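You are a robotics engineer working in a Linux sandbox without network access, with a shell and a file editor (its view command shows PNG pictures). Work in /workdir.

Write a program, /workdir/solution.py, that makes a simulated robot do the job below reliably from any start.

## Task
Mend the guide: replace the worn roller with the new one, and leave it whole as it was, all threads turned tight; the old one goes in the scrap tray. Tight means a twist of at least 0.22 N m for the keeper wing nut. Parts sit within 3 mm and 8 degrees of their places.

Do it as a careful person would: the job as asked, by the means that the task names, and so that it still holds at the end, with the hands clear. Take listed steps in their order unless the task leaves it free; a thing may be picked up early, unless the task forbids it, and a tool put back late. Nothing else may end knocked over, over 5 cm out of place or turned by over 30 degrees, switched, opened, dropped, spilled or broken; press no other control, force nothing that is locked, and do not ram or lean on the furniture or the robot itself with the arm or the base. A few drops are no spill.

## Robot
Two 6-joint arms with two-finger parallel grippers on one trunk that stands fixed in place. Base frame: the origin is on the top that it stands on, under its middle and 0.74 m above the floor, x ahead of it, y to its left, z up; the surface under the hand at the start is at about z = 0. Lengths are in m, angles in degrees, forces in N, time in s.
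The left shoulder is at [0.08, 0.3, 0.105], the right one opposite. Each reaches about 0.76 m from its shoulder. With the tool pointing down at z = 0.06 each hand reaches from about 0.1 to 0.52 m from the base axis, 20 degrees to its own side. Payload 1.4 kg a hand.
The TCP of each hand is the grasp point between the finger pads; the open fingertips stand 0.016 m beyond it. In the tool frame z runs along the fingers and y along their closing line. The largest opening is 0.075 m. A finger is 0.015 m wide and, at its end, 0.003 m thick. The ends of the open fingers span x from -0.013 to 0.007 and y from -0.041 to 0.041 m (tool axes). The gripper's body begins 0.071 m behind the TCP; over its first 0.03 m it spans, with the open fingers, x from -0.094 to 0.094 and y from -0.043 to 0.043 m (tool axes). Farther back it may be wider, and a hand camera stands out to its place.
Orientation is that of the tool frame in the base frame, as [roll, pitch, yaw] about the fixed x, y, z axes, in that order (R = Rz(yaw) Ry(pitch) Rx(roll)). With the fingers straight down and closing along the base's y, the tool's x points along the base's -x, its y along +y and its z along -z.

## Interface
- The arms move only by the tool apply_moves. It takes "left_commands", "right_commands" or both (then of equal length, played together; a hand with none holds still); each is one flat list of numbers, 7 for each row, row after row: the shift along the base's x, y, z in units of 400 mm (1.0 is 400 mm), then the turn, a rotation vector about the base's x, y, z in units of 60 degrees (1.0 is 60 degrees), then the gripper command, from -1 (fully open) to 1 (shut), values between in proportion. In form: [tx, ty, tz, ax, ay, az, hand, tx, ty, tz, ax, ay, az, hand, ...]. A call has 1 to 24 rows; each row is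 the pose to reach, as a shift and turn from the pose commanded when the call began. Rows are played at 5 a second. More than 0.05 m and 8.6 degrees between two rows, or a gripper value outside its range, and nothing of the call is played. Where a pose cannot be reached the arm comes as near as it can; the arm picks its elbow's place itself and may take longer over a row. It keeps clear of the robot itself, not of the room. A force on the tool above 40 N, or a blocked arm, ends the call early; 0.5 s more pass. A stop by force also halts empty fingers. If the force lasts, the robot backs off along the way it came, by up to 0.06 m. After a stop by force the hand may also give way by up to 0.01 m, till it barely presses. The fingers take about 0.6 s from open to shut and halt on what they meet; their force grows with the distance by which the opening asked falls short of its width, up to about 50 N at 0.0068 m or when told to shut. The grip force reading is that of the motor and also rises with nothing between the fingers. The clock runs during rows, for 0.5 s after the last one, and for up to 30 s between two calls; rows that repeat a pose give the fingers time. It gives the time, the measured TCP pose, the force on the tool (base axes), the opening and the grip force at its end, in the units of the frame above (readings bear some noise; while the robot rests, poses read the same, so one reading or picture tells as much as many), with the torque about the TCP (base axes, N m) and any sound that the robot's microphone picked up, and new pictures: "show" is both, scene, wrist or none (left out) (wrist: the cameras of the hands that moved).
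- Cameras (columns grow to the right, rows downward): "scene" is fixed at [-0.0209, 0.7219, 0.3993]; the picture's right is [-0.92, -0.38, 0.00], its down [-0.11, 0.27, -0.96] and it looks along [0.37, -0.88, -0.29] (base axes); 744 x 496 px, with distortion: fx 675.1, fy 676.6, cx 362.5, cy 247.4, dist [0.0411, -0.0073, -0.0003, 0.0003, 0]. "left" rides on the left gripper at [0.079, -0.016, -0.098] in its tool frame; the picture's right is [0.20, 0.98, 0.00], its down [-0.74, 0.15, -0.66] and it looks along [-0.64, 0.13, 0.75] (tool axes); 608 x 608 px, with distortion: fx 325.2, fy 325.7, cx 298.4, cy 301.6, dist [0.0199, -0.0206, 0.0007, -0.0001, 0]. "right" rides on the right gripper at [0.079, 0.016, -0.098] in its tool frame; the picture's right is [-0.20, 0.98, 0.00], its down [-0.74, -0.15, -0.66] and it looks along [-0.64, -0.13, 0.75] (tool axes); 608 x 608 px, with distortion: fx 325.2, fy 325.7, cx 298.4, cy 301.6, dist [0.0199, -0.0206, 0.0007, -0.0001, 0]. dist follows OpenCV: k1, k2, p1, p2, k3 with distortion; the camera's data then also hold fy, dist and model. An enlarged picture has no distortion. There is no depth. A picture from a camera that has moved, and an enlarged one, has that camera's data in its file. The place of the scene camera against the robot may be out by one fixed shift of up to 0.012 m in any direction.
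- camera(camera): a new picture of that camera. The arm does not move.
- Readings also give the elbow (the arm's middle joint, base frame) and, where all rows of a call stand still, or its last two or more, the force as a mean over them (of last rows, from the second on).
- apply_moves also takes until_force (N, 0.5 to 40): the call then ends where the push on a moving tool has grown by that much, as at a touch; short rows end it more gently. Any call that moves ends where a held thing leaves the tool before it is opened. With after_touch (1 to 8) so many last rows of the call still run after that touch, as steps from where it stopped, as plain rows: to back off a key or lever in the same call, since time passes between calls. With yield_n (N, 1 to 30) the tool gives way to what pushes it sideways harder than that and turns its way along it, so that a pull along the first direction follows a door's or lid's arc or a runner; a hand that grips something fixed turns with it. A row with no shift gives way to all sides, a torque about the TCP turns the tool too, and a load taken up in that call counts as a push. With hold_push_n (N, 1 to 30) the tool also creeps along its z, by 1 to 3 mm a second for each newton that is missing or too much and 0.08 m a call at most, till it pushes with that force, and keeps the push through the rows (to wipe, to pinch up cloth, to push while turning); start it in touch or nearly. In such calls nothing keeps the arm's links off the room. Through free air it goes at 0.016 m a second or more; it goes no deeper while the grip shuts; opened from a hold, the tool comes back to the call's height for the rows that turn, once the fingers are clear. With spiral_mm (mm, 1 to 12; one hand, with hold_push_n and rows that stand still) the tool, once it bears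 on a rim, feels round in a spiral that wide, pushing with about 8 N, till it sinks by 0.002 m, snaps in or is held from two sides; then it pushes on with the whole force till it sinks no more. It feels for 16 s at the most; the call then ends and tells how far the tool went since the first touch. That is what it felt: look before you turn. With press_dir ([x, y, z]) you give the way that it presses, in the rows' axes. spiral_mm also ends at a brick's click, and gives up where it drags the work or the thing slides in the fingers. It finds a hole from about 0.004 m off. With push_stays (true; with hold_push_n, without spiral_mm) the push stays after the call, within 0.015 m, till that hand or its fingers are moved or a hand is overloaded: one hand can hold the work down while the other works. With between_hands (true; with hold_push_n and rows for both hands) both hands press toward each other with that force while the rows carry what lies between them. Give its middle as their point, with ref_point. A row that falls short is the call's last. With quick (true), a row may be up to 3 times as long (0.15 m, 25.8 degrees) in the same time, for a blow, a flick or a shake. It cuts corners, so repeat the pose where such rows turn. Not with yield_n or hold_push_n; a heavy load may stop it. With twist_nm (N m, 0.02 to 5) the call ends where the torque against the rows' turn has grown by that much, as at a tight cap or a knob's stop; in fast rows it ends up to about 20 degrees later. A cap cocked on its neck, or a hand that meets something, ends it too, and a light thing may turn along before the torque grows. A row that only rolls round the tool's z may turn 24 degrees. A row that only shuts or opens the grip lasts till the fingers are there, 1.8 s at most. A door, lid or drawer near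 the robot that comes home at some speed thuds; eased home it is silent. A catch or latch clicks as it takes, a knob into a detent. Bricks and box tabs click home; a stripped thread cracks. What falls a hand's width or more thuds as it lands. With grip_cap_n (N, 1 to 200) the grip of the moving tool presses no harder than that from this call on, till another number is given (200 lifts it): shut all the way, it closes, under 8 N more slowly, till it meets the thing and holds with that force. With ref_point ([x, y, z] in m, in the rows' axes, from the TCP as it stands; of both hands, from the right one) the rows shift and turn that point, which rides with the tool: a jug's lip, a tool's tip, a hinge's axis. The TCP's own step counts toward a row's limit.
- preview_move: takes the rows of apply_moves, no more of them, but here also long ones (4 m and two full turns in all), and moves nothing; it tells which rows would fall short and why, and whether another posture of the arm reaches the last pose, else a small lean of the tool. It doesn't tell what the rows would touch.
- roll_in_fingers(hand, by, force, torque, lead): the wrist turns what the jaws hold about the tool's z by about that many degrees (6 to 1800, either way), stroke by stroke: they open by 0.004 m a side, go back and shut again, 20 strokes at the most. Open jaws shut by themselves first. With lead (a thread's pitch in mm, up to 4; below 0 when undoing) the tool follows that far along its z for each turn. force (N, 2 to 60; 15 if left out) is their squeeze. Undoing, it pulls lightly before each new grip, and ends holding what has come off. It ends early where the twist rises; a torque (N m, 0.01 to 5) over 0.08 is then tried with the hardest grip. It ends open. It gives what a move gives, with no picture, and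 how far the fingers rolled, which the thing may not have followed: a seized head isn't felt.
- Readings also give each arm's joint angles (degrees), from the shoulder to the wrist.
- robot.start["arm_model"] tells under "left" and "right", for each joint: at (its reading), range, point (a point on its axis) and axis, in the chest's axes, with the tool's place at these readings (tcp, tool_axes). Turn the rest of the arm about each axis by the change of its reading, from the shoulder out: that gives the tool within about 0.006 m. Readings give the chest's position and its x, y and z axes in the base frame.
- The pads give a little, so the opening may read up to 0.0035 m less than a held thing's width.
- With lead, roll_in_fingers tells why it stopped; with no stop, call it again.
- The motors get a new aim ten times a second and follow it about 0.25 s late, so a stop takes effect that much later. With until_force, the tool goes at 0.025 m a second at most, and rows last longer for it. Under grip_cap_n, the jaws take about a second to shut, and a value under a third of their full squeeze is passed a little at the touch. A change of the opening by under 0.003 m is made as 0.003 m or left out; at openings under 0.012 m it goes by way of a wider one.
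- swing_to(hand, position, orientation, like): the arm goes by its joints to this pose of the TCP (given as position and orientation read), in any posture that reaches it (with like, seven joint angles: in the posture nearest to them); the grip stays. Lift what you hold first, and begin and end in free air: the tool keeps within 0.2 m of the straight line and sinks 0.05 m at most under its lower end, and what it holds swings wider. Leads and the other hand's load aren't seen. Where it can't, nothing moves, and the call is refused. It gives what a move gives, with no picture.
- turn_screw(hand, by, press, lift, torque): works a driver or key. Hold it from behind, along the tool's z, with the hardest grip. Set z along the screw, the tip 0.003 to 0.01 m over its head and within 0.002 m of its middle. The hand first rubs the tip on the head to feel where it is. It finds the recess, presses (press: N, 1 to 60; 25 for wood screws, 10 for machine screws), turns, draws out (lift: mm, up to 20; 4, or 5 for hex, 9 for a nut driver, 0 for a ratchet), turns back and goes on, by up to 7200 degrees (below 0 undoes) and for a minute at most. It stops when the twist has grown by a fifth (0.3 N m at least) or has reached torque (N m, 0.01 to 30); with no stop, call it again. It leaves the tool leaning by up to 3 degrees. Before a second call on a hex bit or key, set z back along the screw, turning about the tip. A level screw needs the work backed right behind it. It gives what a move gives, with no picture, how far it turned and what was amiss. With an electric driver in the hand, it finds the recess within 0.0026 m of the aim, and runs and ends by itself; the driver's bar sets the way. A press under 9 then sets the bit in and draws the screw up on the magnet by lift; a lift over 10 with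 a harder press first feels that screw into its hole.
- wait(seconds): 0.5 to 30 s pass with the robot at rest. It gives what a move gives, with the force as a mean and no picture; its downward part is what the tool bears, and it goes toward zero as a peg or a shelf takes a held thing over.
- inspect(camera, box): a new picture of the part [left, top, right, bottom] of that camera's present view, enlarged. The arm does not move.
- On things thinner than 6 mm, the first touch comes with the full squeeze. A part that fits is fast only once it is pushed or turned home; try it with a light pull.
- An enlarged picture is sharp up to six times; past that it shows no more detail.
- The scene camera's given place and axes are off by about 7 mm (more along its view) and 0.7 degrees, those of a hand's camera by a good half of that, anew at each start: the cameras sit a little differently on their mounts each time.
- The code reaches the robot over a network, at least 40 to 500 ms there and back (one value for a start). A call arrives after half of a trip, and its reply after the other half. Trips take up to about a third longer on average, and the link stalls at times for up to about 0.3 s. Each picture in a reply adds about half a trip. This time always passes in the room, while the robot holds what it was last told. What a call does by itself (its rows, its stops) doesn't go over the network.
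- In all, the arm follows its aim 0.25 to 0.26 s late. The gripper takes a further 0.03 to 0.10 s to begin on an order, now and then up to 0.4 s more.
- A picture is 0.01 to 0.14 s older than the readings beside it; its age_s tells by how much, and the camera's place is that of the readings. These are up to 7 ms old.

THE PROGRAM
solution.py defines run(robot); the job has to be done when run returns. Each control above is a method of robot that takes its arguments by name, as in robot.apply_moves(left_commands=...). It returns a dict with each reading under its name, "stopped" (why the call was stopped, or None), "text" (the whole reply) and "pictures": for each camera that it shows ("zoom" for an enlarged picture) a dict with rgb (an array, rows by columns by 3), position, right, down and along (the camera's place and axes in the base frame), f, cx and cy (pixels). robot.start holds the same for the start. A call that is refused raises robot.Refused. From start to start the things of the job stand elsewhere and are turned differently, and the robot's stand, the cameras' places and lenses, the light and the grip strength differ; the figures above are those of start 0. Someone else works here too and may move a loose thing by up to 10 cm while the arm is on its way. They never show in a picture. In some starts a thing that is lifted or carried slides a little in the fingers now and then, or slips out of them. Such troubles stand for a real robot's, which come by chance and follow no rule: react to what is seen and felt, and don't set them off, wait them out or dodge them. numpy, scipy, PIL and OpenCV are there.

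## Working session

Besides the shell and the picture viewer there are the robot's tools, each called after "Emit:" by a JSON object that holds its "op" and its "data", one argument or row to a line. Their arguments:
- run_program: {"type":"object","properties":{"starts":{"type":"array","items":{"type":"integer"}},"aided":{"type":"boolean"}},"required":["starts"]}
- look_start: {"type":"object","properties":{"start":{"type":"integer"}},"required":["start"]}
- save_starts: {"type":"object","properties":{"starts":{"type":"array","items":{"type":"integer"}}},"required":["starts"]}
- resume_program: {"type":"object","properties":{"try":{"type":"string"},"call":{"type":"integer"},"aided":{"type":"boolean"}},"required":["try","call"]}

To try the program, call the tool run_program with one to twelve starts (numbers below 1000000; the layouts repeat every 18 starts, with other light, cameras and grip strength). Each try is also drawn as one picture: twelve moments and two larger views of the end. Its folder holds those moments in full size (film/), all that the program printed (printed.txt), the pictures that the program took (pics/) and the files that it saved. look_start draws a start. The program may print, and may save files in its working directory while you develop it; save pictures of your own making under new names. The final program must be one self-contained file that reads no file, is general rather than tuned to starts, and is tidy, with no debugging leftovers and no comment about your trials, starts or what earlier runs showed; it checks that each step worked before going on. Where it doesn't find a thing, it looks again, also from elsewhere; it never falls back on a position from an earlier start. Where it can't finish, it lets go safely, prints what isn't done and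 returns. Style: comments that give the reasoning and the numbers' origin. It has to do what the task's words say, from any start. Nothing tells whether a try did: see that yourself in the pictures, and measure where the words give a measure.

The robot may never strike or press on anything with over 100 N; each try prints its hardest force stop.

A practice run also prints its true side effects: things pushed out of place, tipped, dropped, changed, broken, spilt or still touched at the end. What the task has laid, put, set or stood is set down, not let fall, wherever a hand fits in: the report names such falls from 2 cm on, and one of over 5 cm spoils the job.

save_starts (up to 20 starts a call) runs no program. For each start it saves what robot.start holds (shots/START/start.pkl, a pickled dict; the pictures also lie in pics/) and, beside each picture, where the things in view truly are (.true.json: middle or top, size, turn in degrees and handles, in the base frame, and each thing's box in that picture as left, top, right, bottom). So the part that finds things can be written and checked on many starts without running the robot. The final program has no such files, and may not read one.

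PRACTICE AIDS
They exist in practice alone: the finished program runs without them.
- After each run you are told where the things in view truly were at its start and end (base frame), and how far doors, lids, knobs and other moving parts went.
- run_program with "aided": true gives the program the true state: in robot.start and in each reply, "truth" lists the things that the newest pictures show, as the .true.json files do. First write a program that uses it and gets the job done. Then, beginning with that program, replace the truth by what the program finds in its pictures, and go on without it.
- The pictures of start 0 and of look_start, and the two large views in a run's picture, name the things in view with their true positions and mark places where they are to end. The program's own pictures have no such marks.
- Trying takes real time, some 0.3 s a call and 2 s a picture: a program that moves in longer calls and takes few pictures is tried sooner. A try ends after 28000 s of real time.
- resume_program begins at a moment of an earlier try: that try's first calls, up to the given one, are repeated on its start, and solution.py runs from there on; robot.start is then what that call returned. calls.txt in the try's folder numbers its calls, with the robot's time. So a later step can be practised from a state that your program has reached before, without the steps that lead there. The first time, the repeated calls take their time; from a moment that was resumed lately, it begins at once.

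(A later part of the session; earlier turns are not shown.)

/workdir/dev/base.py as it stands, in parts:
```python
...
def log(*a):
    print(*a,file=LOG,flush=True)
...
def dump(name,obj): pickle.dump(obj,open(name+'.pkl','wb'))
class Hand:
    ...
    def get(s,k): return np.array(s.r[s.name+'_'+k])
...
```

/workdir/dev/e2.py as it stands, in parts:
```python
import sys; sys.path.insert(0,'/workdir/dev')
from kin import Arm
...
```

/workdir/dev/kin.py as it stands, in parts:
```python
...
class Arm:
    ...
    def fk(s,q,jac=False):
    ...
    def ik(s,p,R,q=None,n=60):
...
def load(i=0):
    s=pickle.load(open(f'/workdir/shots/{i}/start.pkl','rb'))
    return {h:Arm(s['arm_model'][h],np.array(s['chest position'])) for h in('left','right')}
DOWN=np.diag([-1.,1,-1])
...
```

Emit:
{"op": "run_program", "data": {
  "starts": [6,1,10],
  "aided": true
}}

```text
start 6: the program ran to its end; ended at 210 s after 165 calls; force stops 0; side effects: none; picture: runs/005_start6/film.png
truly, at the start (base frame, m): new roller middle [0.268, -0.079, 0.032], turned 137.0 degrees; new roller middle [0.34, 0.031, 0.052], turned -90.0 degrees; keeper plate middle [0.34, 0.075, 0.088], turned -90.0 degrees; spacer collar middle [0.34, 0.119, 0.096], turned -90.0 degrees; spacer collar middle [0.34, 0.031, 0.096], turned -90.0 degrees; keeper wing nut middle [0.34, 0.119, 0.111], turned -90.0 degrees; keeper wing nut middle [0.34, 0.031, 0.111], turned -90.0 degrees; worn roller middle [0.34, 0.119, 0.052], turned -90.0 degrees; guide scrap top [0.4, -0.16, 0.014], turned -90.0 degrees; scrap tray middle [0.4, -0.16, 0.024], turned -90.0 degrees; guide bracket middle [0.345, 0.075, 0.062], turned -90.0 degrees; gate guide kitting board middle [0.325, 0.075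, 0.008], turned -90.0 degrees; guide leaflet middle [0.59, 0.075, 0.133], turned -90.0 degrees; green work t-shirt middle [0.293, 0.642, 0.044], its own corners (two of the hem, then the upper outer ends) [[0.387, 0.65, 0.003], [0.283, 0.624, 0.002], [0.374, 0.771, 0.012], [0.362, 0.583, 0.001]], the middle of its top edge [0.183, 0.674, 0.005], 12% lying open
truly, at the end (base frame, m): bronze washer middle [0.34, 0.119, 0.078], turned -90.0 degrees; bronze washer middle [0.34, 0.031, 0.078], turned -90.0 degrees; new roller middle [0.268, -0.079, 0.032], turned 137.0 degrees; new roller middle [0.34, 0.031, 0.052], turned -90.0 degrees; keeper plate middle [0.34, 0.075, 0.088], turned -90.0 degrees; spacer collar middle [0.34, 0.119, 0.096], turned -90.0 degrees; spacer collar middle [0.34, 0.031, 0.096], turned -90.0 degrees; keeper wing nut middle [0.34, 0.119, 0.111], turned -90.0 degrees; keeper wing nut middle [0.34, 0.031, 0.111], turned -90.0 degrees; worn roller middle [0.34, 0.119, 0.052], turned -90.0 degrees; guide scrap top [0.4, -0.16, 0.014], turned -90.0 degrees; guide bracket middle [0.345, 0.075, 0.062], turned -90.0 degrees; scrap tray middle [0.4, -0.16, 0.024], turned -90.0 degrees; gate guide kitting board middle [0.325, 0.075, 0.008], turned -90.0 degrees; guide leaflet middle [0.59, 0.075, 0.133], turned -90.0 degrees

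start 1: the program ran to its end; ended at 221 s after 165 calls; force stops 0; side effects: none; picture: runs/005_start1/film.png
truly, at the start (base frame, m): new roller middle [0.235, -0.2, 0.032], turned 125.0 degrees; new roller middle [0.39, -0.019, 0.052], turned -90.0 degrees; keeper plate middle [0.39, 0.025, 0.088], turned -90.0 degrees; spacer collar middle [0.39, 0.069, 0.096], turned -90.0 degrees; spacer collar middle [0.39, -0.019, 0.096], turned -90.0 degrees; keeper wing nut middle [0.39, 0.069, 0.111], turned -90.0 degrees; keeper wing nut middle [0.39, -0.019, 0.111], turned -90.0 degrees; worn roller middle [0.39, 0.069, 0.052], turned -90.0 degrees; guide scrap top [0.373, -0.201, 0.014], turned 6.0 degrees; scrap tray middle [0.373, -0.201, 0.024], turned 6.0 degrees; guide bracket middle [0.395, 0.025, 0.062], turned -90.0 degrees; gate guide kitting board middle [0.375, 0.025, 0.008], turned -90.0 degrees; green work t-shirt middle [0.343, 0.592, 0.044], its own corners (two of the hem, then the upper outer ends) [[0.437, 0.6, 0.003], [0.333, 0.574, 0.002], [0.424, 0.721, 0.012], [0.412, 0.533, 0.001]], the middle of its top edge [0.233, 0.624, 0.005], 12% lying open; guide leaflet middle [0.648, 0.039, 0.133], turned -89.0 degrees
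truly, at the end (base frame, m): bronze washer middle [0.39, 0.069, 0.078], turned -90.0 degrees; bronze washer middle [0.39, -0.019, 0.078], turned -90.0 degrees; new roller middle [0.235, -0.2, 0.032], turned 125.0 degrees; new roller middle [0.39, -0.019, 0.052], turned -90.0 degrees; keeper plate middle [0.39, 0.025, 0.088], turned -90.0 degrees; spacer collar middle [0.39, 0.069, 0.096], turned -90.0 degrees; spacer collar middle [0.39, -0.019, 0.096], turned -90.0 degrees; keeper wing nut middle [0.39, 0.069, 0.111], turned -90.0 degrees; keeper wing nut middle [0.39, -0.019, 0.111], turned -90.0 degrees; worn roller middle [0.39, 0.069, 0.052], turned -90.0 degrees; guide scrap top [0.373, -0.201, 0.014], turned 6.0 degrees; scrap tray middle [0.373, -0.201, 0.024], turned 6.0 degrees; guide bracket middle [0.395, 0.025, 0.062], turned -90.0 degrees; gate guide kitting board middle [0.375, 0.025, 0.008], turned -90.0 degrees; guide leaflet middle [0.648, 0.039, 0.133], turned -89.0 degrees

start 10: the program ran to its end; ended at 232 s after 165 calls; force stops 0; side effects: none; picture: runs/005_start10/film.png
truly, at the start (base frame, m): bronze washer middle [0.39, 0.169, 0.026], turned -90.0 degrees; bronze washer middle [0.39, 0.081, 0.026], turned -90.0 degrees; bronze washer middle [0.39, 0.169, 0.078], turned -90.0 degrees; bronze washer middle [0.39, 0.081, 0.078], turned -90.0 degrees; new roller middle [0.267, -0.129, 0.032], turned -97.0 degrees; new roller middle [0.39, 0.081, 0.052], turned -90.0 degrees; keeper plate middle [0.39, 0.125, 0.088], turned -90.0 degrees; spacer collar middle [0.39, 0.169, 0.096], turned -90.0 degrees; spacer collar middle [0.39, 0.081, 0.096], turned -90.0 degrees; keeper wing nut middle [0.39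, 0.169, 0.111], turned -90.0 degrees; keeper wing nut middle [0.39, 0.081, 0.111], turned -90.0 degrees; worn roller middle [0.39, 0.169, 0.052], turned -90.0 degrees; guide scrap top [0.45, -0.11, 0.014], turned -90.0 degrees; guide bracket middle [0.395, 0.125, 0.062], turned -90.0 degrees; gate guide kitting board middle [0.375, 0.125, 0.008], turned -90.0 degrees; scrap tray middle [0.45, -0.11, 0.024], turned -90.0 degrees
truly, at the end (base frame, m): bronze washer middle [0.39, 0.169, 0.026], turned -90.0 degrees; bronze washer middle [0.39, 0.081, 0.026], turned -90.0 degrees; bronze washer middle [0.39, 0.169, 0.078], turned -90.0 degrees; bronze washer middle [0.39, 0.081, 0.078], turned -90.0 degrees; new roller middle [0.267, -0.129, 0.032], turned -97.0 degrees; new roller middle [0.39, 0.081, 0.052], turned -90.0 degrees; keeper plate middle [0.39, 0.125, 0.088], turned -90.0 degrees; spacer collar middle [0.39, 0.169, 0.096], turned -90.0 degrees; spacer collar middle [0.39, 0.081, 0.096], turned -90.0 degrees; keeper wing nut middle [0.39, 0.169, 0.111], turned -90.0 degrees; keeper wing nut middle [0.39, 0.081, 0.111], turned -90.0 degrees; worn roller middle [0.39, 0.169, 0.052], turned -90.0 degrees; guide scrap top [0.45, -0.11, 0.014], turned -90.0 degrees; guide bracket middle [0.395, 0.125, 0.062], turned -90.0 degrees; gate guide kitting board middle [0.375, 0.125, 0.008], turned -90.0 degrees; scrap tray middle [0.45, -0.11, 0.024], turned -90.0 degrees
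```

```bash
ls /workdir/runs
```

```text
002_start6
003_start11
004_start6
005_start1
005_start10
005_start6
```

```bash
cd /workdir; cat > /tmp/a.py <<'EOF'
import sys; sys.path.insert(0,'/workdir/dev')
from kin import *
np.set_printoptions(precision=2,suppress=True,linewidth=160)
import cv2
def plot(series,name,W=900,h=130):
    im=np.full((h*len(series),W,3),255,np.uint8)
    for i,ss in enumerate(series):
        lo=min(s.min() for s in ss); hi=max(s.max() for s in ss)
        for s,c in zip(ss,[(255,0,0),(0,0,255),(0,160,0)]):
            pts=np.c_[np.linspace(5,W-5,len(s)),i*h+h-5-(s-lo)/(hi-lo+1e-9)*(h-10)].astype(np.int32)
            cv2.polylines(im,[pts],False,c,1,cv2.LINE_AA)
        cv2.putText(im,'%.2f..%.2f'%(lo,hi),(5,i*h+12),0,0.4,(0,0,0))
    return im
ims=[]
for st in (6,1,10):
    start,rec,data=pickle.load(open(f'runs/005_start{st}/data.pkl','rb'))
    A=Arm(start['arm_model']['left'],np.array(start['chest position']))
    QC=[];QM=[];tags=[];fe=[]
    for tag,cp,cR,r in rec:
        qm=np.array(r['left_joint angles'])[[0,1,3,4,5,6]]
        qc,_=A.ik(cp,cR,qm); QC.append(qc); QM.append(qm); tags.append(tag)
        fe.append(A.fk(qm)[0]-r['left_position'])
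    QC=np.array(QC);QM=np.array(QM);tags=np.array(tags)
    print('fk err mm',np.abs(fe).max(0)*1e3)
    m=tags!='view'
    print('views err',(QM-QC)[~m].min(0),(QM-QC)[~m].max(0))
    print('steps err',(QM-QC)[m].min(0),(QM-QC)[m].max(0))
    w=np.where(tags=='wait')[0]; print('creep',np.abs(QM[w]-QM[w-1]).max(0))
    ims.append(plot([(QC[m,j],QM[m,j]) for j in range(6)],'',W=620))
cv2.imwrite('/tmp/p.png',np.hstack(ims))
EOF
python3 /tmp/a.py
```

```text
fk err mm [0.56 0.57 0.55]
views err [-0.76 -1.13 -1.27 -1.32 -0.87 -1.15] [0.36 1.44 1.65 1.33 0.64 1.15]
steps err [-0.93 -1.04 -1.13 -1.01 -0.9  -0.93] [0.53 1.45 1.53 1.17 0.85 0.78]
creep [0.  0.1 0.1 0.3 0.1 0.3]
fk err mm [0.83 0.57 0.63]
views err [-0.55 -1.75 -1.19 -1.31 -0.98 -1.27] [0.48 1.53 2.05 1.18 1.07 1.2 ]
steps err [-0.65 -1.54 -0.72 -1.17 -1.27 -1.09] [0.63 1.83 1.82 1.3  0.95 0.87]
creep [0.1 0.2 0.3 0.3 0.2 0.2]
fk err mm [0.8  0.78 0.71]
views err [-0.67 -1.74 -1.08 -1.4  -1.08 -1.08] [0.53 1.33 2.56 1.32 0.89 1.06]
steps err [-0.69 -1.37 -0.95 -1.32 -1.21 -0.75] [0.47 1.32 1.64 1.47 1.08 0.89]
creep [0.1 0.1 0.2 0.3 0.3 0.2]
```

View /tmp/p.png

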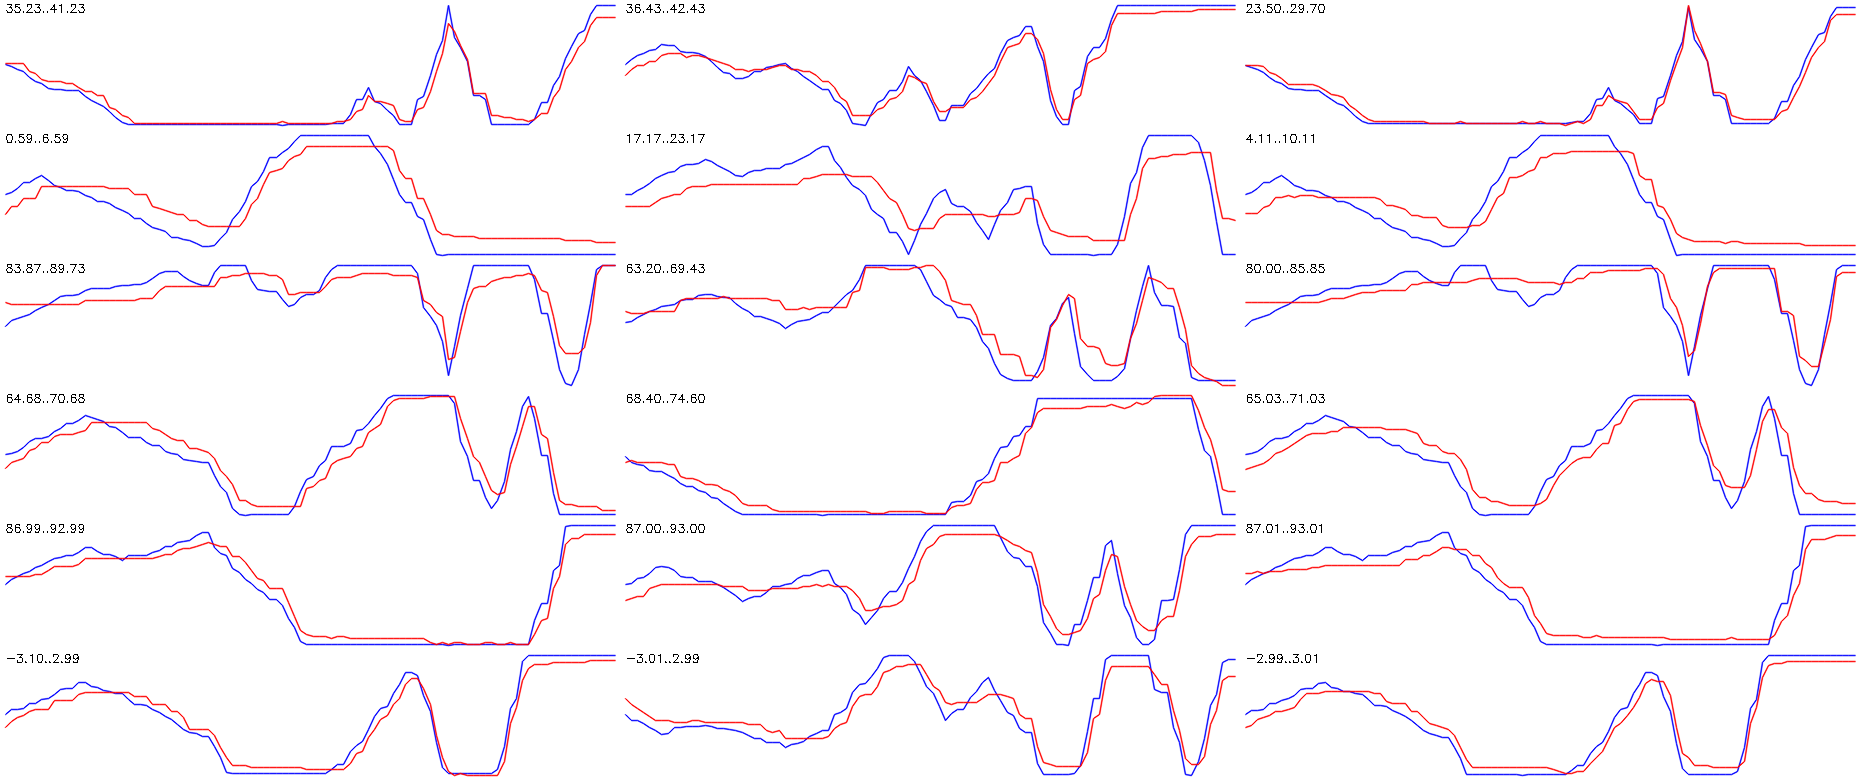

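```bash
cd /workdir
cat > dev/vis.py <<'EOF'
import numpy as np, cv2
from scipy.spatial.transform import Rotation as Rot
MM=1e-3
def ex(v): return Rot.from_rotvec(v).as_matrix()
def rv(R): return Rot.from_matrix(R).as_rotvec()
def pose(p=(0,0,0),R=None):
    T=np.eye(4); T[:3,3]=p
    if R is not None: T[:3,:3]=R
    return T
def inv(T): return pose(-T[:3,:3].T@T[:3,3],T[:3,:3].T)
def apply(T,P): return P@T[:3,:3].T+T[:3,3]
def unit(v): return v/np.linalg.norm(v,axis=-1,keepdims=True)
class Solid:
    """convex body: edge samples (point,tangent,n1,n2), planes, round sides"""
    def __init__(s,edges,planes,sides=()):
        s.edges=np.concatenate(edges) if len(edges) else np.zeros((0,4,3)); s.planes=np.array(planes); s.sides=sides
    def outline(s,eye):
        e=s.edges; to=unit(eye-e[:,0])
        a=(to*e[:,2]).sum(1); b=(to*e[:,3]).sum(1)
        e=e[np.maximum(a,b)>0.03]
        P=[e[:,0]];T=[e[:,1]]
        d=np.hypot(eye[0],eye[1]); az=np.arctan2(eye[1],eye[0])
        for r,z0,z1,step in s.sides:
            if d>r*1.05:
                z=spread(z0,z1,step)
                for sg in(-1,1):
                    t=az+sg*np.arccos(r/d)
                    P.append(np.c_[np.full(len(z),r*np.cos(t)),np.full(len(z),r*np.sin(t)),z]); T.append(np.tile([0,0,1.],(len(z),1)))
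        return np.concatenate(P),np.concatenate(T)
    def hides(s,P,eye,margin):
        n=s.planes[:,:3]; a=P@n.T-s.planes[:,3]-margin; b=eye@n.T-s.planes[:,3]-margin
        with np.errstate(divide='ignore',invalid='ignore'): t=a/(a-b)
        enter=np.where(a>0,np.where(b<0,t,2),0).max(1)
        leave=np.where(b>0,np.where(a<0,t,-1),1).min(1)
        return enter<leave
def spread(a,b,step):
    n=max(1,int(round(abs(b-a)/step))); return a+(b-a)*(np.arange(n)+.5)/n
def circle(r,z,n1,n2,step):
    t=spread(0,2*np.pi,step/r); c,s_=np.cos(t),np.sin(t); o=np.ones_like(t)
    return np.stack([np.c_[r*c,r*s_,z*o],np.c_[-s_,c,0*o],np.c_[n1[0]*c,n1[0]*s_,n1[1]*o],np.c_[n2[0]*c,n2[0]*s_,n2[1]*o]],1)
def ring(r,h,ch=0,bore=0,bch=0,step=2):
    r,h,ch,bore,bch,step=[v*MM for v in(r,h,ch,bore,bch,step)]
    prof=[(r-ch,0),(r,ch),(r,h-ch),(r-ch,h)] if ch else [(r,0),(r,h)]
    k=np.sqrt(.5); nr=[(0,-1),(k,-k),(1,0),(k,k),(0,1)] if ch else [(0,-1),(1,0),(0,1)]
    E=[circle(a,z,nr[i],nr[i+1],step) for i,(a,z) in enumerate(prof)]
    if bore:
        E+=[circle(bore+bch,h,(0,1),(0,1),step),circle(bore+bch,0,(0,-1),(0,-1),step)]
    t=spread(0,2*np.pi,np.pi/8)
    planes=[(np.cos(a),np.sin(a),0,r*0.99) for a in t]+[(0,0,1,h),(0,0,-1,0)]
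    return Solid(E,planes,[(r,ch,h-ch,step)])
def prism(poly,z0,z1,step=3,smooth=False):
    poly=np.array(poly,float)*MM; z0*=MM; z1*=MM; step*=MM
    d=np.roll(poly,-1,0)-poly; t=unit(d); n=np.c_[t[:,1],-t[:,0],0*t[:,0]]
    E=[]; up=np.array([0,0,1.])
    for i in range(len(poly)):
        for z,nz in((z0,-up),(z1,up)):
            E.append([[np.r_[poly[i]+t[i]*u,z],np.r_[t[i],0],n[i],nz] for u in spread(0,np.linalg.norm(d[i]),step)])
        if not smooth: E.append([[np.r_[poly[i],z],up,n[i-1],n[i]] for z in spread(z0,z1,step)])
    planes=[np.r_[n[i],n[i,:2]@poly[i]] for i in range(len(poly))]+[(0,0,1,z1),(0,0,-1,-z0)]
    return Solid([np.array(e) for e in E],planes)
def box(x0,x1,y0,y1,z0,z1,step=3): return prism([(x0,y0),(x1,y0),(x1,y1),(x0,y1)],z0,z1,step)
def rounded(a,b,r,n=4):
    out=[]
    for k,(sx,sy) in enumerate([(1,1),(-1,1),(-1,-1),(1,-1)]):
        for t in np.linspace(0,np.pi/2,n+1)+k*np.pi/2: out.append((sx*(a-r)+r*np.cos(t),sy*(b-r)+r*np.sin(t)))
    return out
class View:
    def __init__(s,pic):
        rgb=pic['rgb']; s.f=pic['f']; s.fy=pic.get('fy',s.f); s.c=np.array([pic['cx'],pic['cy']])
        if 'dist' in pic:
            K=np.array([[s.f,0,s.c[0]],[0,s.fy,s.c[1]],[0,0,1]])
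            m=cv2.initUndistortRectifyMap(K,np.array(pic['dist'],float),None,K,rgb.shape[1::-1],cv2.CV_32FC1)
            rgb=cv2.remap(rgb,*m,cv2.INTER_CUBIC,borderMode=cv2.BORDER_REPLICATE)
        s.rgb=rgb; s.size=np.array(rgb.shape[1::-1])
        s.img=np.log(cv2.GaussianBlur(rgb.astype(np.float32),(0,0),0.7)+20)
        s.read=pose(pic['position'],Rot.from_matrix(np.c_[pic['right'],pic['down'],pic['along']]).as_matrix())
    def pix(s,P): return P[...,:2]/P[...,2:]*[s.f,s.fy]+s.c
    def profile(s,u,n,reach):
        k=np.arange(-reach-1,reach+1.01,0.5); t=np.c_[-n[:,1],n[:,0]]; acc=0
        for j in(-1.5,0,1.5):
            q=(u[:,None]+k[None,:,None]*n[:,None]+j*t[:,None]).astype(np.float32)
            acc=acc+cv2.remap(s.img,q[...,0],q[...,1],cv2.INTER_LINEAR,borderMode=cv2.BORDER_REPLICATE)/3
        g=np.linalg.norm(acc[:,2:]-acc[:,:-2],axis=2)
        return k[1:-1],g
def visible(view,things,others=(),margin=-0.3*MM):
    """things: [(solid, pose in camera frame)] -> points, tangents (camera frame), owner index"""
    P=[];T=[];O=[]
    for i,(sol,X) in enumerate(things):
        p,t=sol.outline(inv(X)[:3,3]); P.append(apply(X,p)); T.append(t@X[:3,:3].T); O.append(np.full(len(p),i))
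    P=np.concatenate(P);T=np.concatenate(T);O=np.concatenate(O)
    u=view.pix(P); ok=(P[:,2]>0.02)&(u>4).all(1)&(u<view.size-5).all(1)
    P,T,O=P[ok],T[ok],O[ok]
    for i,(sol,X) in enumerate(list(things)+list(others)):
        Y=inv(X); ok=~sol.hides(apply(Y,P),Y[:3,3],margin)|(O==i)
        P,T,O=P[ok],T[ok],O[ok]
    return P,T,O
def normals(view,P,T):
    u=view.pix(P); t=unit(view.pix(P+1e-4*T)-u); return u,np.c_[t[:,1],-t[:,0]]
def match(view,P,T,sigma):
    u,n=normals(view,P,T); k,g=view.profile(u,n,int(np.ceil(2.5*sigma)))
    a,b,c=g[:,:-2],g[:,1:-1],g[:,2:]; k=k[1:-1]
    peak=(b>=a)&(b>c); st=b**2/(b**2+0.04**2)
    sc=peak*st*np.exp(-0.5*(k/sigma)**2); j=sc.argmax(1); i=np.arange(len(j))
    a,b,c=a[i,j],b[i,j],c[i,j]
    d=k[j]+0.25*(a-c)/np.minimum(a-2*b+c,-1e-9)
    return u,n,np.where(sc[i,j]>0,d,0),sc[i,j]
def jac(view,P,n,centre):
    g=np.c_[n[:,0]*view.f,n[:,1]*view.fy,-(n[:,0]*view.f*P[:,0]+n[:,1]*view.fy*P[:,1])/P[:,2]]/P[:,2:]
    return np.c_[g,np.cross(P-centre,g)]
def nudge(x,centre):
    R=ex(x[3:]); return pose(centre+x[:3]-R@centre,R)
def refine(view,parts,X,others=(),sigmas=(6,4,3,2,1.5,1,1),prior=(0.01,0.1)):
    for sg in sigmas:
        P,T,O=visible(view,[(s,X@Y) for s,Y in parts],others)
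        centre=P.mean(0)
        for _ in range(3):
            u,n,d,w=match(view,P,T,sg); J=jac(view,P,n,centre)
            H=J.T@(J*w[:,None])+np.diag(np.repeat(prior,3)**-2.)*sg**2
            D=nudge(np.linalg.solve(H,J.T@(w*d)),centre); X=D@X; P=apply(D,P); T=T@D[:3,:3].T
    return X,w.mean()
def draw(view,things,others=(),k=1,col=(0,255,0),im=None):
    P,T,O=visible(view,things,others)
    if im is None: im=cv2.resize(view.rgb[:,:,::-1],None,fx=k,fy=k,interpolation=cv2.INTER_CUBIC)
    for u in view.pix(P): cv2.circle(im,tuple(int(round(x*16)) for x in (u+.5)*k-.5),12,col,-1,cv2.LINE_AA,4)
    return im
def at(x=0,y=0,z=0,R=None): return pose(np.array([x,y,z])*MM,R)
def guide(d={}):
    g=lambda k,v:d.get(k,v)
    out=[(box(g('x0',-42),g('x1',52),-g('y',90),g('y',90),10,g('zb',22),5),at()),(box(g('xw',44),g('x1',52),-g('y',90),g('y',90),22,g('zw',50),5),at()),
         (prism(rounded(g('pw',14),g('pl',62),g('pr',8)),84,92,2.5,True),at())]
    for y in(-44,44):
        out+=[(ring(g('rr',23.5),44,g('rc',1),step=3),at(0,y,30)),(ring(g('wr',14),8,g('wc',.8)),at(0,y,74)),(ring(14,8,.8),at(0,y,22)),
              (ring(g('cr',11.5),8,g('cc',.7)),at(0,y,92)),(ring(g('nr',9.3),g('nh',12),g('nc',.8),g('nb',4.2),.7),at(0,y,100))]
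    return out
EOF
cat > /tmp/a.py <<'EOF'
import sys,pickle; sys.path.insert(0,'/workdir/dev')
from vis import *
np.set_printoptions(precision=2,suppress=True,linewidth=160)
data=pickle.load(open('runs/004_start6/data.pkl','rb'))
G=guide(); W=pose((0.34,0.075,0)); ims=[]
for r,z in data:
    v=View(r['pictures']['left']); X0=inv(v.read)@W
    im=draw(v,[(s,X0@Y) for s,Y in G],col=(0,0,255))
    X,sc=refine(v,G,X0,sigmas=(12,10,8,6,4,3,2,1.5,1,1)); print(sc)
    ims.append(draw(v,[(s,X@Y) for s,Y in G],im=im)[:400])
cv2.imwrite('/tmp/p.png',np.vstack([np.hstack(ims[:3]),np.hstack(ims[3:6])]))
EOF
python3 /tmp/a.py
```

```text
0.47605904484010503
0.46338881920817393
0.6176777193008323
0.4397360935187634
0.4382534357360982
0.3495860779282167
0.35844576937007194
0.435103504186367
```

View /tmp/p.png

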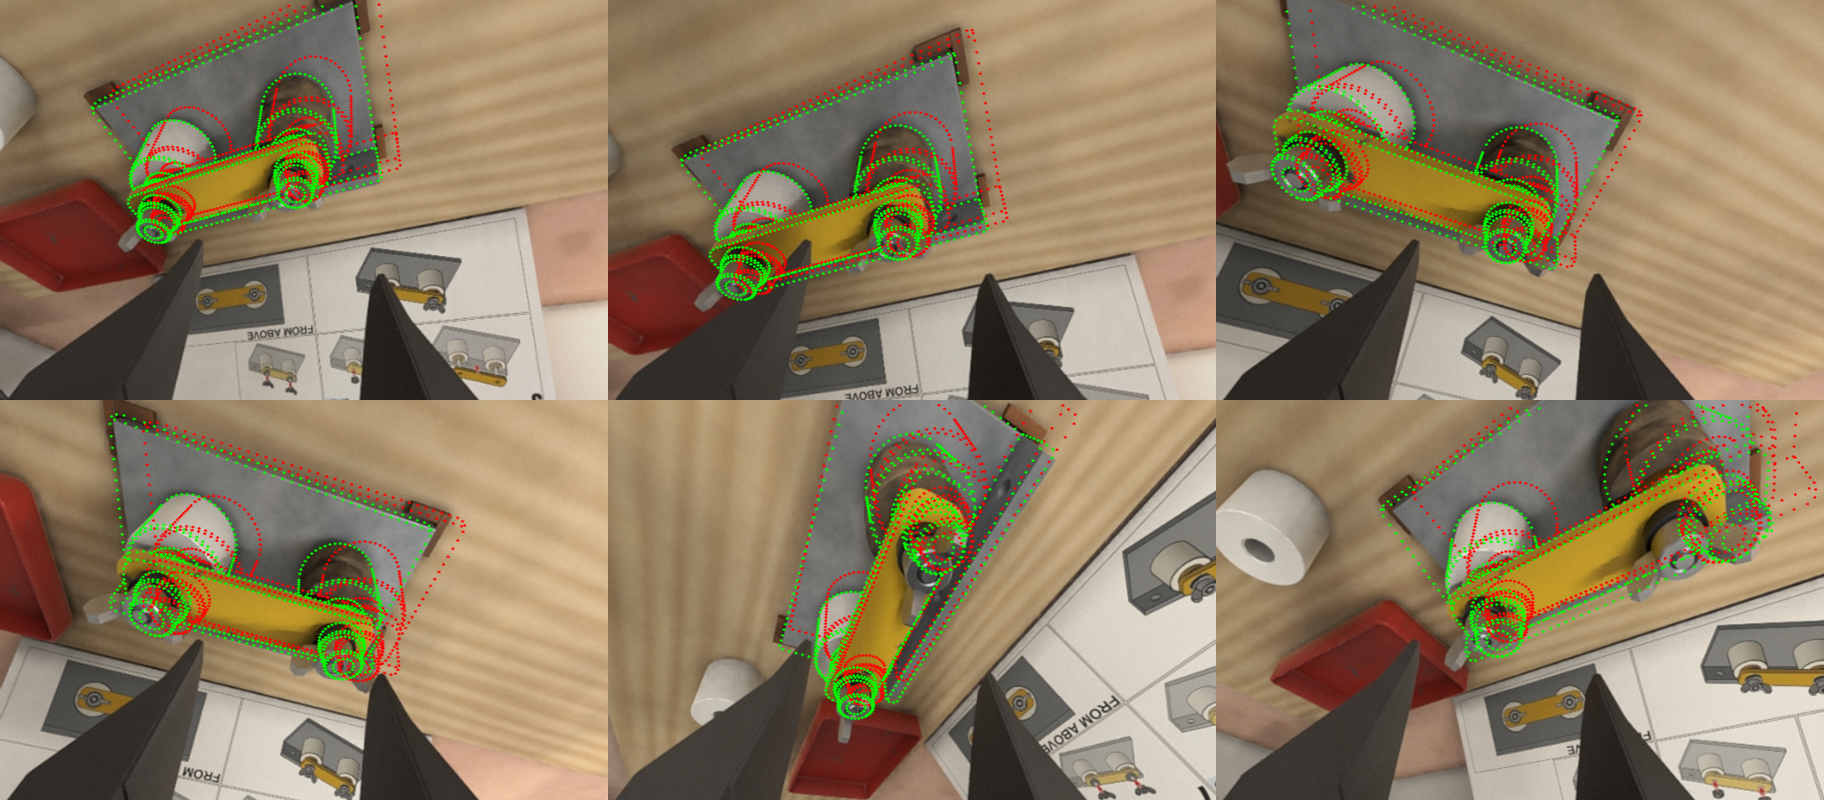

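```bash
cd /workdir; cat >> dev/vis.py <<'EOF'
BINS=12
def edge_maps(view):
    if not hasattr(view,'maps'):
        img=cv2.GaussianBlur(view.img,(0,0),0.8)
        gx=cv2.Sobel(img,cv2.CV_32F,1,0)/8; gy=cv2.Sobel(img,cv2.CV_32F,0,1)/8
        xx,yy,xy=(gx*gx).sum(2),(gy*gy).sum(2),(gx*gy).sum(2)
        ang=0.5*np.arctan2(2*xy,xx-yy); mag=np.sqrt((xx+yy)/2+np.hypot((xx-yy)/2,xy))
        e=cv2.Canny((mag*np.cos(ang)*4000).astype(np.int16),(mag*np.sin(ang)*4000).astype(np.int16),0.02*4000,0.04*4000,L2gradient=True)>0
        view.e=e
        view.maps=np.stack([cv2.distanceTransform((~(e&(np.cos(2*(ang-b*np.pi/BINS))>np.cos(np.radians(2*17))))).astype(np.uint8),cv2.DIST_L2,3) for b in range(BINS)])
    return view.maps
def chamfer(view,P,T,D,sigma):
    """D: (h,4,4) motions"""
    maps=edge_maps(view); R=D[:,:3,:3].astype(np.float32)
    Q=P.astype(np.float32)@R.transpose(0,2,1)+D[:,None,:3,3].astype(np.float32); V=T.astype(np.float32)@R.transpose(0,2,1)
    z=np.maximum(Q[...,2],0.01); x=Q[...,0]/z; y=Q[...,1]/z
    b=np.rint((np.arctan2(V[...,1]-y*V[...,2],V[...,0]-x*V[...,2])+np.pi/2)*BINS/np.pi).astype(int)%BINS
    i=np.rint(x*view.f+view.c[0]).astype(int); j=np.rint(y*view.fy+view.c[1]).astype(int)
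    inside=(i>=0)&(j>=0)&(i<view.size[0])&(j<view.size[1])
    d=maps[b,j*inside,i*inside]
    return np.where(inside,1/(1+(d/sigma)**2),0.25).mean(1)
def motions(x,centre):
    D=np.tile(np.eye(4),(len(x),1,1)); D[:,:3,:3]=Rot.from_rotvec(x[:,3:]).as_matrix(); D[:,:3,3]=centre+x[:,:3]-D[:,:3,:3]@centre; return D
RNG=np.random.default_rng(0)
def search(view,parts,X,L,centre,others=(),n=1500,rounds=9):
    """L: 6xk spread (sd) of shift and turn about centre"""
    P,T,O=visible(view,[(s,X@Y) for s,Y in parts],others)
    pick=RNG.permutation(len(P))[:220]; P,T=P[pick],T[pick]
    k=L.shape[1]; x=RNG.normal(size=(3*n,k))
    for r in range(rounds):
        f=0.72**r
        sc=chamfer(view,P,T,motions(x@L.T,centre),max(1.5,7*f))-0.002*(x**2).sum(1)
        top=x[np.argsort(-sc)[:40]]
        x=np.r_[top,top[RNG.integers(0,40,n)]+RNG.normal(size=(n,k))*0.45*f]
    return motions(top[:1]@L.T,centre)[0]@X
EOF
cat > /tmp/a.py <<'EOF'
import sys,pickle,time; sys.path.insert(0,'/workdir/dev')
from vis import *
np.set_printoptions(precision=2,suppress=True,linewidth=160)
data=pickle.load(open('runs/004_start6/data.pkl','rb'))
G=guide(); W=pose((0.34,0.075,0)); ims=[]
for r,z in data:
    t=time.time()
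    v=View(r['pictures']['left']); X0=inv(v.read)@W
    X=search(v,G,X0,np.diag([.006]*3+[.05]*3),np.array([0,0,.126]))
    X,sc=refine(v,G,X,sigmas=(3,2,1.5,1,1)); print(sc,time.time()-t)
    ims.append(draw(v,[(s,X@Y) for s,Y in G],k=2)[:640,100:1000])
cv2.imwrite('/tmp/p.png',np.vstack([np.hstack([ims[1],ims[4]]),np.hstack([ims[5],ims[7]])]))
EOF
python3 /tmp/a.py
```

```text
0.6536566879346662 0.33895421028137207
0.6314906880294265 0.26757287979125977
0.617946031219207 0.24989795684814453
0.6347912366359967 0.25020790100097656
0.6665222654742764 0.2544384002685547
0.5948059049257081 0.24998188018798828
0.6137374370745678 0.24942350387573242
0.6491748081686896 0.2563900947570801
```

View /tmp/p.png

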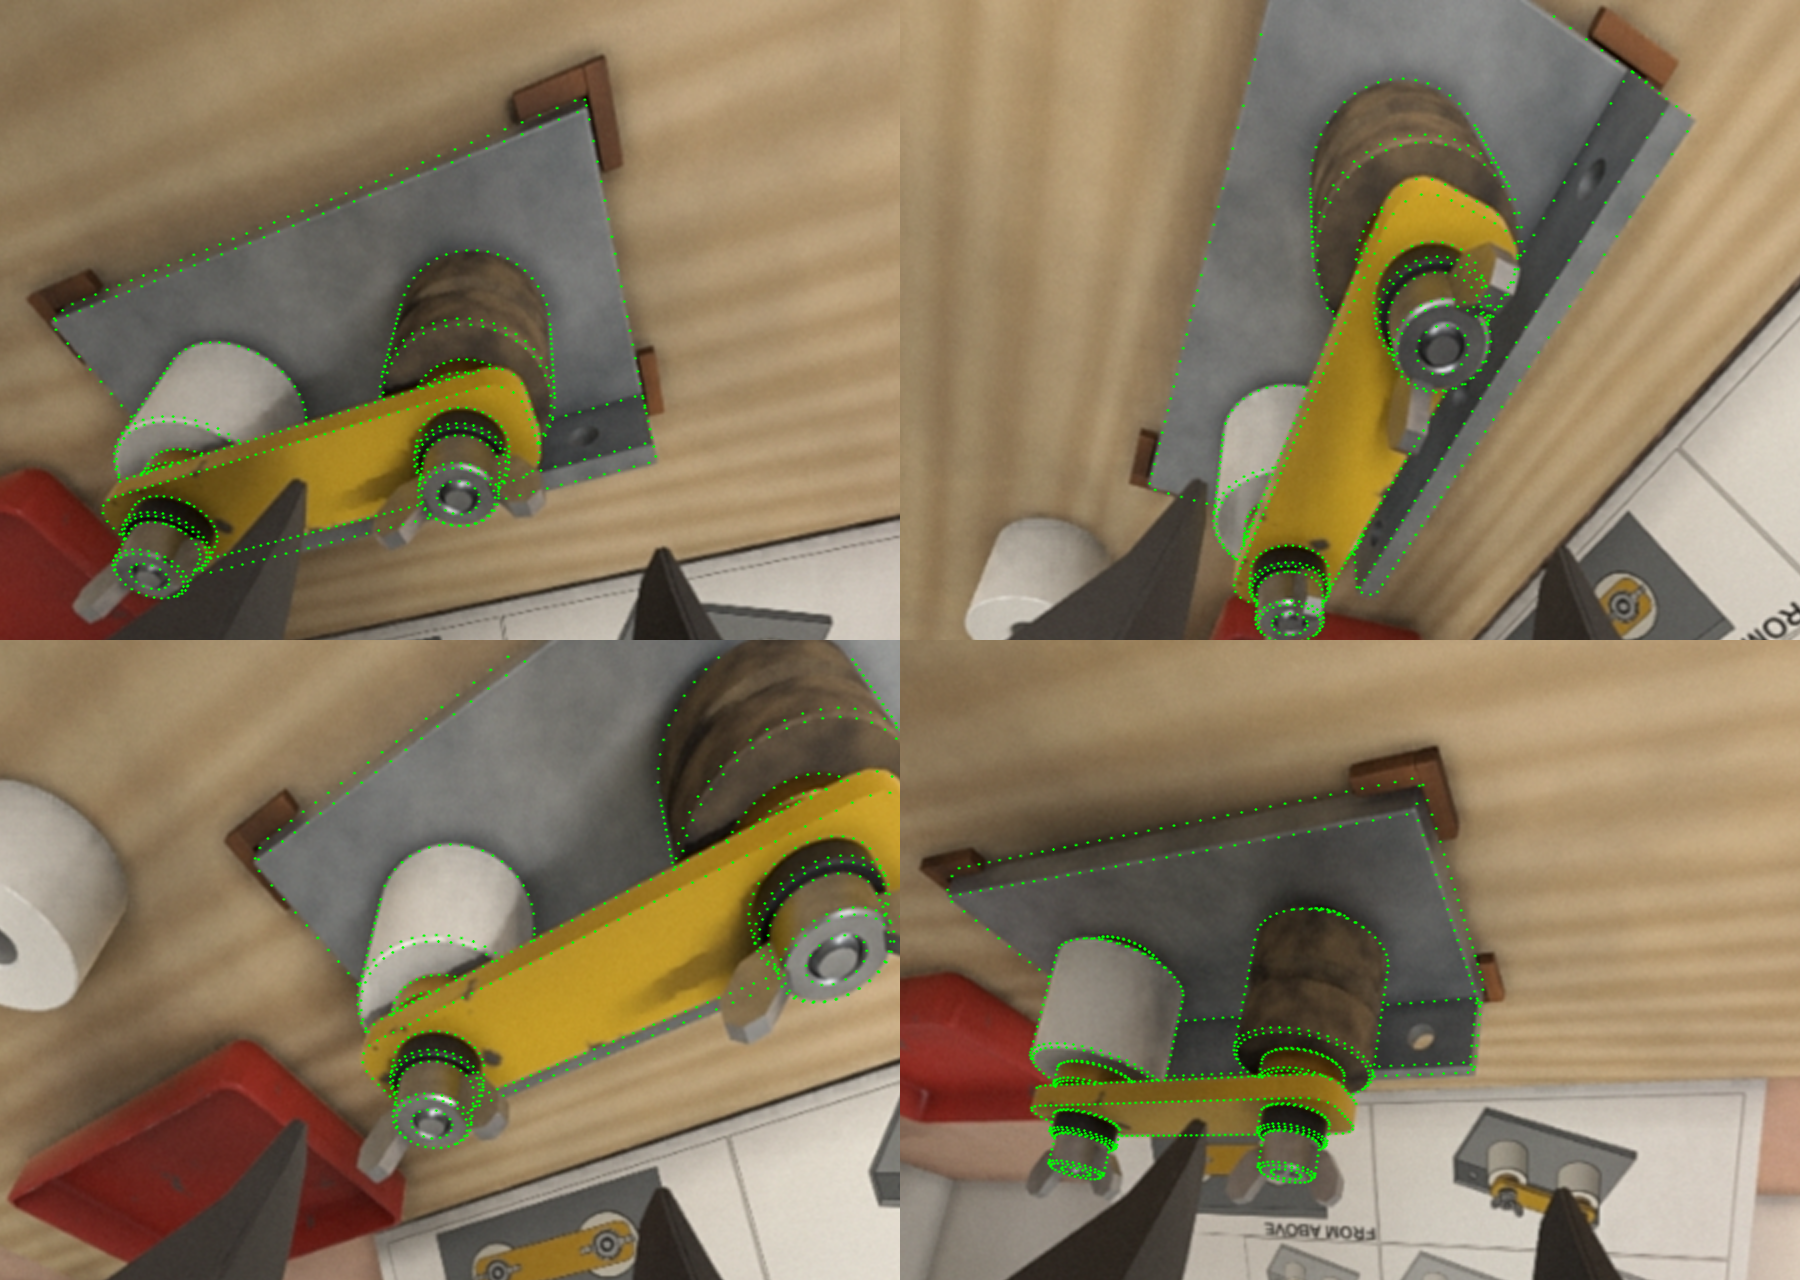

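```bash
cd /workdir; cat > /tmp/a.py <<'EOF'
import sys,pickle,time; sys.path.insert(0,'/workdir/dev')
from vis import *
np.set_printoptions(precision=2,suppress=True,linewidth=160)
G=guide(); out={}
for st,c in ((6,(0.34,0.075,0)),(1,(0.39,0.025,0)),(10,(0.39,0.125,0))):
    start,rec,data=pickle.load(open(f'runs/005_start{st}/data.pkl','rb')); W=pose(c); res=[]
    for r in data:
        v=View(r['pictures']['left']); X0=inv(v.read)@W
        X=search(v,G,X0,np.diag([.006]*3+[.05]*3),np.array([0,0,.126]))
        X,sc=refine(v,G,X,sigmas=(3,2,1.5,1,1)); res.append((X,sc))
    out[st]=res; print(st,np.array([s for _,s in res]))
pickle.dump(out,open('/tmp/fits.pkl','wb'))
EOF
python3 /tmp/a.py
cat > /tmp/b.py <<'EOF'
import sys,pickle,time; sys.path.insert(0,'/workdir/dev')
from vis import *
np.set_printoptions(precision=2,suppress=True,linewidth=160)
fits=pickle.load(open('/tmp/fits.pkl','rb')); V=[];XS=[]
for st in (6,1,10):
    start,rec,data=pickle.load(open(f'runs/005_start{st}/data.pkl','rb'))
    for r,(X,sc) in list(zip(data,fits[st]))[:22:2]:
        if sc>0.5: V.append(View(r['pictures']['left'])); XS.append(X)
d=dict(x0=-42,x1=52,y=90,zb=22,xw=44,zw=50,pw=14,pl=62,pr=8,rr=23.5,rc=1,wr=14,cr=11.5,nr=9.3,nh=12)
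def score(d):
    G=guide(d); tot=0
    for v,X in zip(V,XS):
        P,T,O=visible(v,[(s,X@Y) for s,Y in G]); tot+=match(v,P,T,0.7)[3].mean()
    return tot/len(V)
for it in range(2):
    for k in d:
        offs=np.array([-1,-.5,-.25,0,.25,.5,1])*(1 if it==0 else .5); s=np.array([score({**d,k:d[k]+o}) for o in offs])
        d[k]+=offs[s.argmax()]
    G=guide(d); XS=[refine(v,G,X,sigmas=(1.5,1,1))[0] for v,X in zip(V,XS)]
    print({k:float(round(x,2)) for k,x in d.items()},score(d))
EOF
python3 /tmp/b.py
```

```text
6 [0.59 0.69 0.67 0.68 0.65 0.69 0.65 0.66 0.69 0.68 0.64 0.66 0.68 0.65 0.64 0.68 0.63 0.62 0.67 0.67 0.68 0.63 0.65 0.66 0.66 0.65 0.65 0.65 0.63 0.62 0.63
 0.62 0.63 0.67 0.67 0.67 0.67 0.67 0.66 0.65 0.64 0.66]
1 [0.62 0.67 0.66 0.64 0.65 0.65 0.69 0.67 0.64 0.65 0.67 0.63 0.64 0.63 0.62 0.66 0.66 0.66 0.66 0.63 0.65 0.63 0.64 0.64 0.65 0.65 0.64 0.65 0.64 0.63 0.65
 0.65 0.67 0.65 0.66 0.68 0.67 0.66 0.67 0.67 0.66 0.65]
10 [0.68 0.68 0.69 0.66 0.69 0.72 0.68 0.69 0.72 0.71 0.68 0.68 0.73 0.68 0.69 0.69 0.68 0.63 0.67 0.7  0.7  0.7  0.69 0.68 0.68 0.68 0.68 0.67 0.69 0.67 0.67
 0.67 0.7  0.71 0.71 0.69 0.69 0.69 0.71 0.68 0.67 0.7 ]
{'x0': -42.25, 'x1': 52.5, 'y': 90.0, 'zb': 21.75, 'xw': 44.0, 'zw': 50.25, 'pw': 14.25, 'pl': 62.25, 'pr': 8.25, 'rr': 23.25, 'rc': 0.75, 'wr': 14.0, 'cr': 11.0, 'nr': 9.3, 'nh': 12.0} 0.6289386174721697
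{'x0': -42.38, 'x1': 52.75, 'y': 90.12, 'zb': 21.62, 'xw': 44.25, 'zw': 50.5, 'pw': 14.12, 'pl': 62.38, 'pr': 8.25, 'rr': 23.12, 'rc': 0.75, 'wr': 14.0, 'cr': 10.88, 'nr': 9.18, 'nh': 12.0} 0.6400000929778765
```

```bash
cd /workdir; cat > /tmp/a.py <<'EOF'
import sys,pickle,time; sys.path.insert(0,'/workdir/dev')
from vis import *
from kin import Arm
from scipy.optimize import least_squares
np.set_printoptions(precision=2,suppress=True,linewidth=170)
fits=pickle.load(open('/tmp/fits.pkl','rb'))
for st,c in ((6,(0.34,0.075,0)),(1,(0.39,0.025,0)),(10,(0.39,0.125,0))):
    start,rec,data=pickle.load(open(f'runs/005_start{st}/data.pkl','rb')); W=pose(c)
    A=Arm(start['arm_model']['left'],np.array(start['chest position']))
    rows=[];Q=[];TR=[];TT=[]
    for r,(X,sc) in zip(data,fits[st]):
        pic=r['pictures']['left']; C=pose(pic['position'],Rot.from_matrix(np.c_[pic['right'],pic['down'],pic['along']]).as_matrix())
        Tr=pose(r['left_position'],Rot.from_euler('xyz',r['left_orientation'],degrees=True).as_matrix())
        M=inv(Tr)@C; Tt=W@inv(X)@inv(M)
        q=np.array(r['left_joint angles'])[[0,1,3,4,5,6]]
        e=inv(Tr)@Tt
        rows.append(np.r_[q,(Tt[:3,3]-Tr[:3,3])*1e3,np.degrees(rv(Tt[:3,:3]@Tr[:3,:3].T)),e[:3,3]*1e3,np.degrees(rv(e[:3,:3]))]); Q.append(q);TR.append(Tr);TT.append(Tt)
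    rows=np.array(rows); print('start',st); 
    if st==6: print(rows[:22][np.argsort(rows[:22,5])][::2]); print(rows[22:30])
    print('mean',rows[:22].mean(0)[6:]); print('sd  ',rows[:22].std(0)[6:]); print('sd small',rows[22:].std(0)[6:])
    def res(x,idx=range(22)):
        out=[]
        for i in idx:
            p0,R0=A.fk(Q[i]); p1,R1=A.fk(Q[i]+x[:6])
            T=TR[i]@inv(pose(p0,R0))@pose(p1,R1)@pose(x[6:9]*1e-3,ex(np.radians(x[9:12]))); T[:3,3]+=x[12:15]*1e-3
            out.append(np.r_[(TT[i][:3,3]-T[:3,3])*1e3,np.degrees(rv(TT[i][:3,:3]@T[:3,:3].T))*3])
        return np.array(out)
    f=least_squares(lambda x:np.r_[res(x).ravel(),x/[3,3,3,3,3,3,4,4,4,.5,.5,.5,3,3,3]*.5],np.zeros(15))
    print('fit',f.x); print('rms',np.sqrt((res(f.x)**2).mean(0))/[1,1,1,3,3,3],'small',np.sqrt((res(f.x,range(22,42))**2).mean(0))/[1,1,1,3,3,3])
EOF
python3 /tmp/a.py
```

```text
Traceback (most recent call last):
  File "/tmp/a.py", line 13, in <module>
    Tr=pose(r['left_position'],Rot.from_euler('xyz',r['left_orientation'],degrees=True).as_matrix())
            ~^^^^^^^^^^^^^^^^^
KeyError: 'left_position'
```

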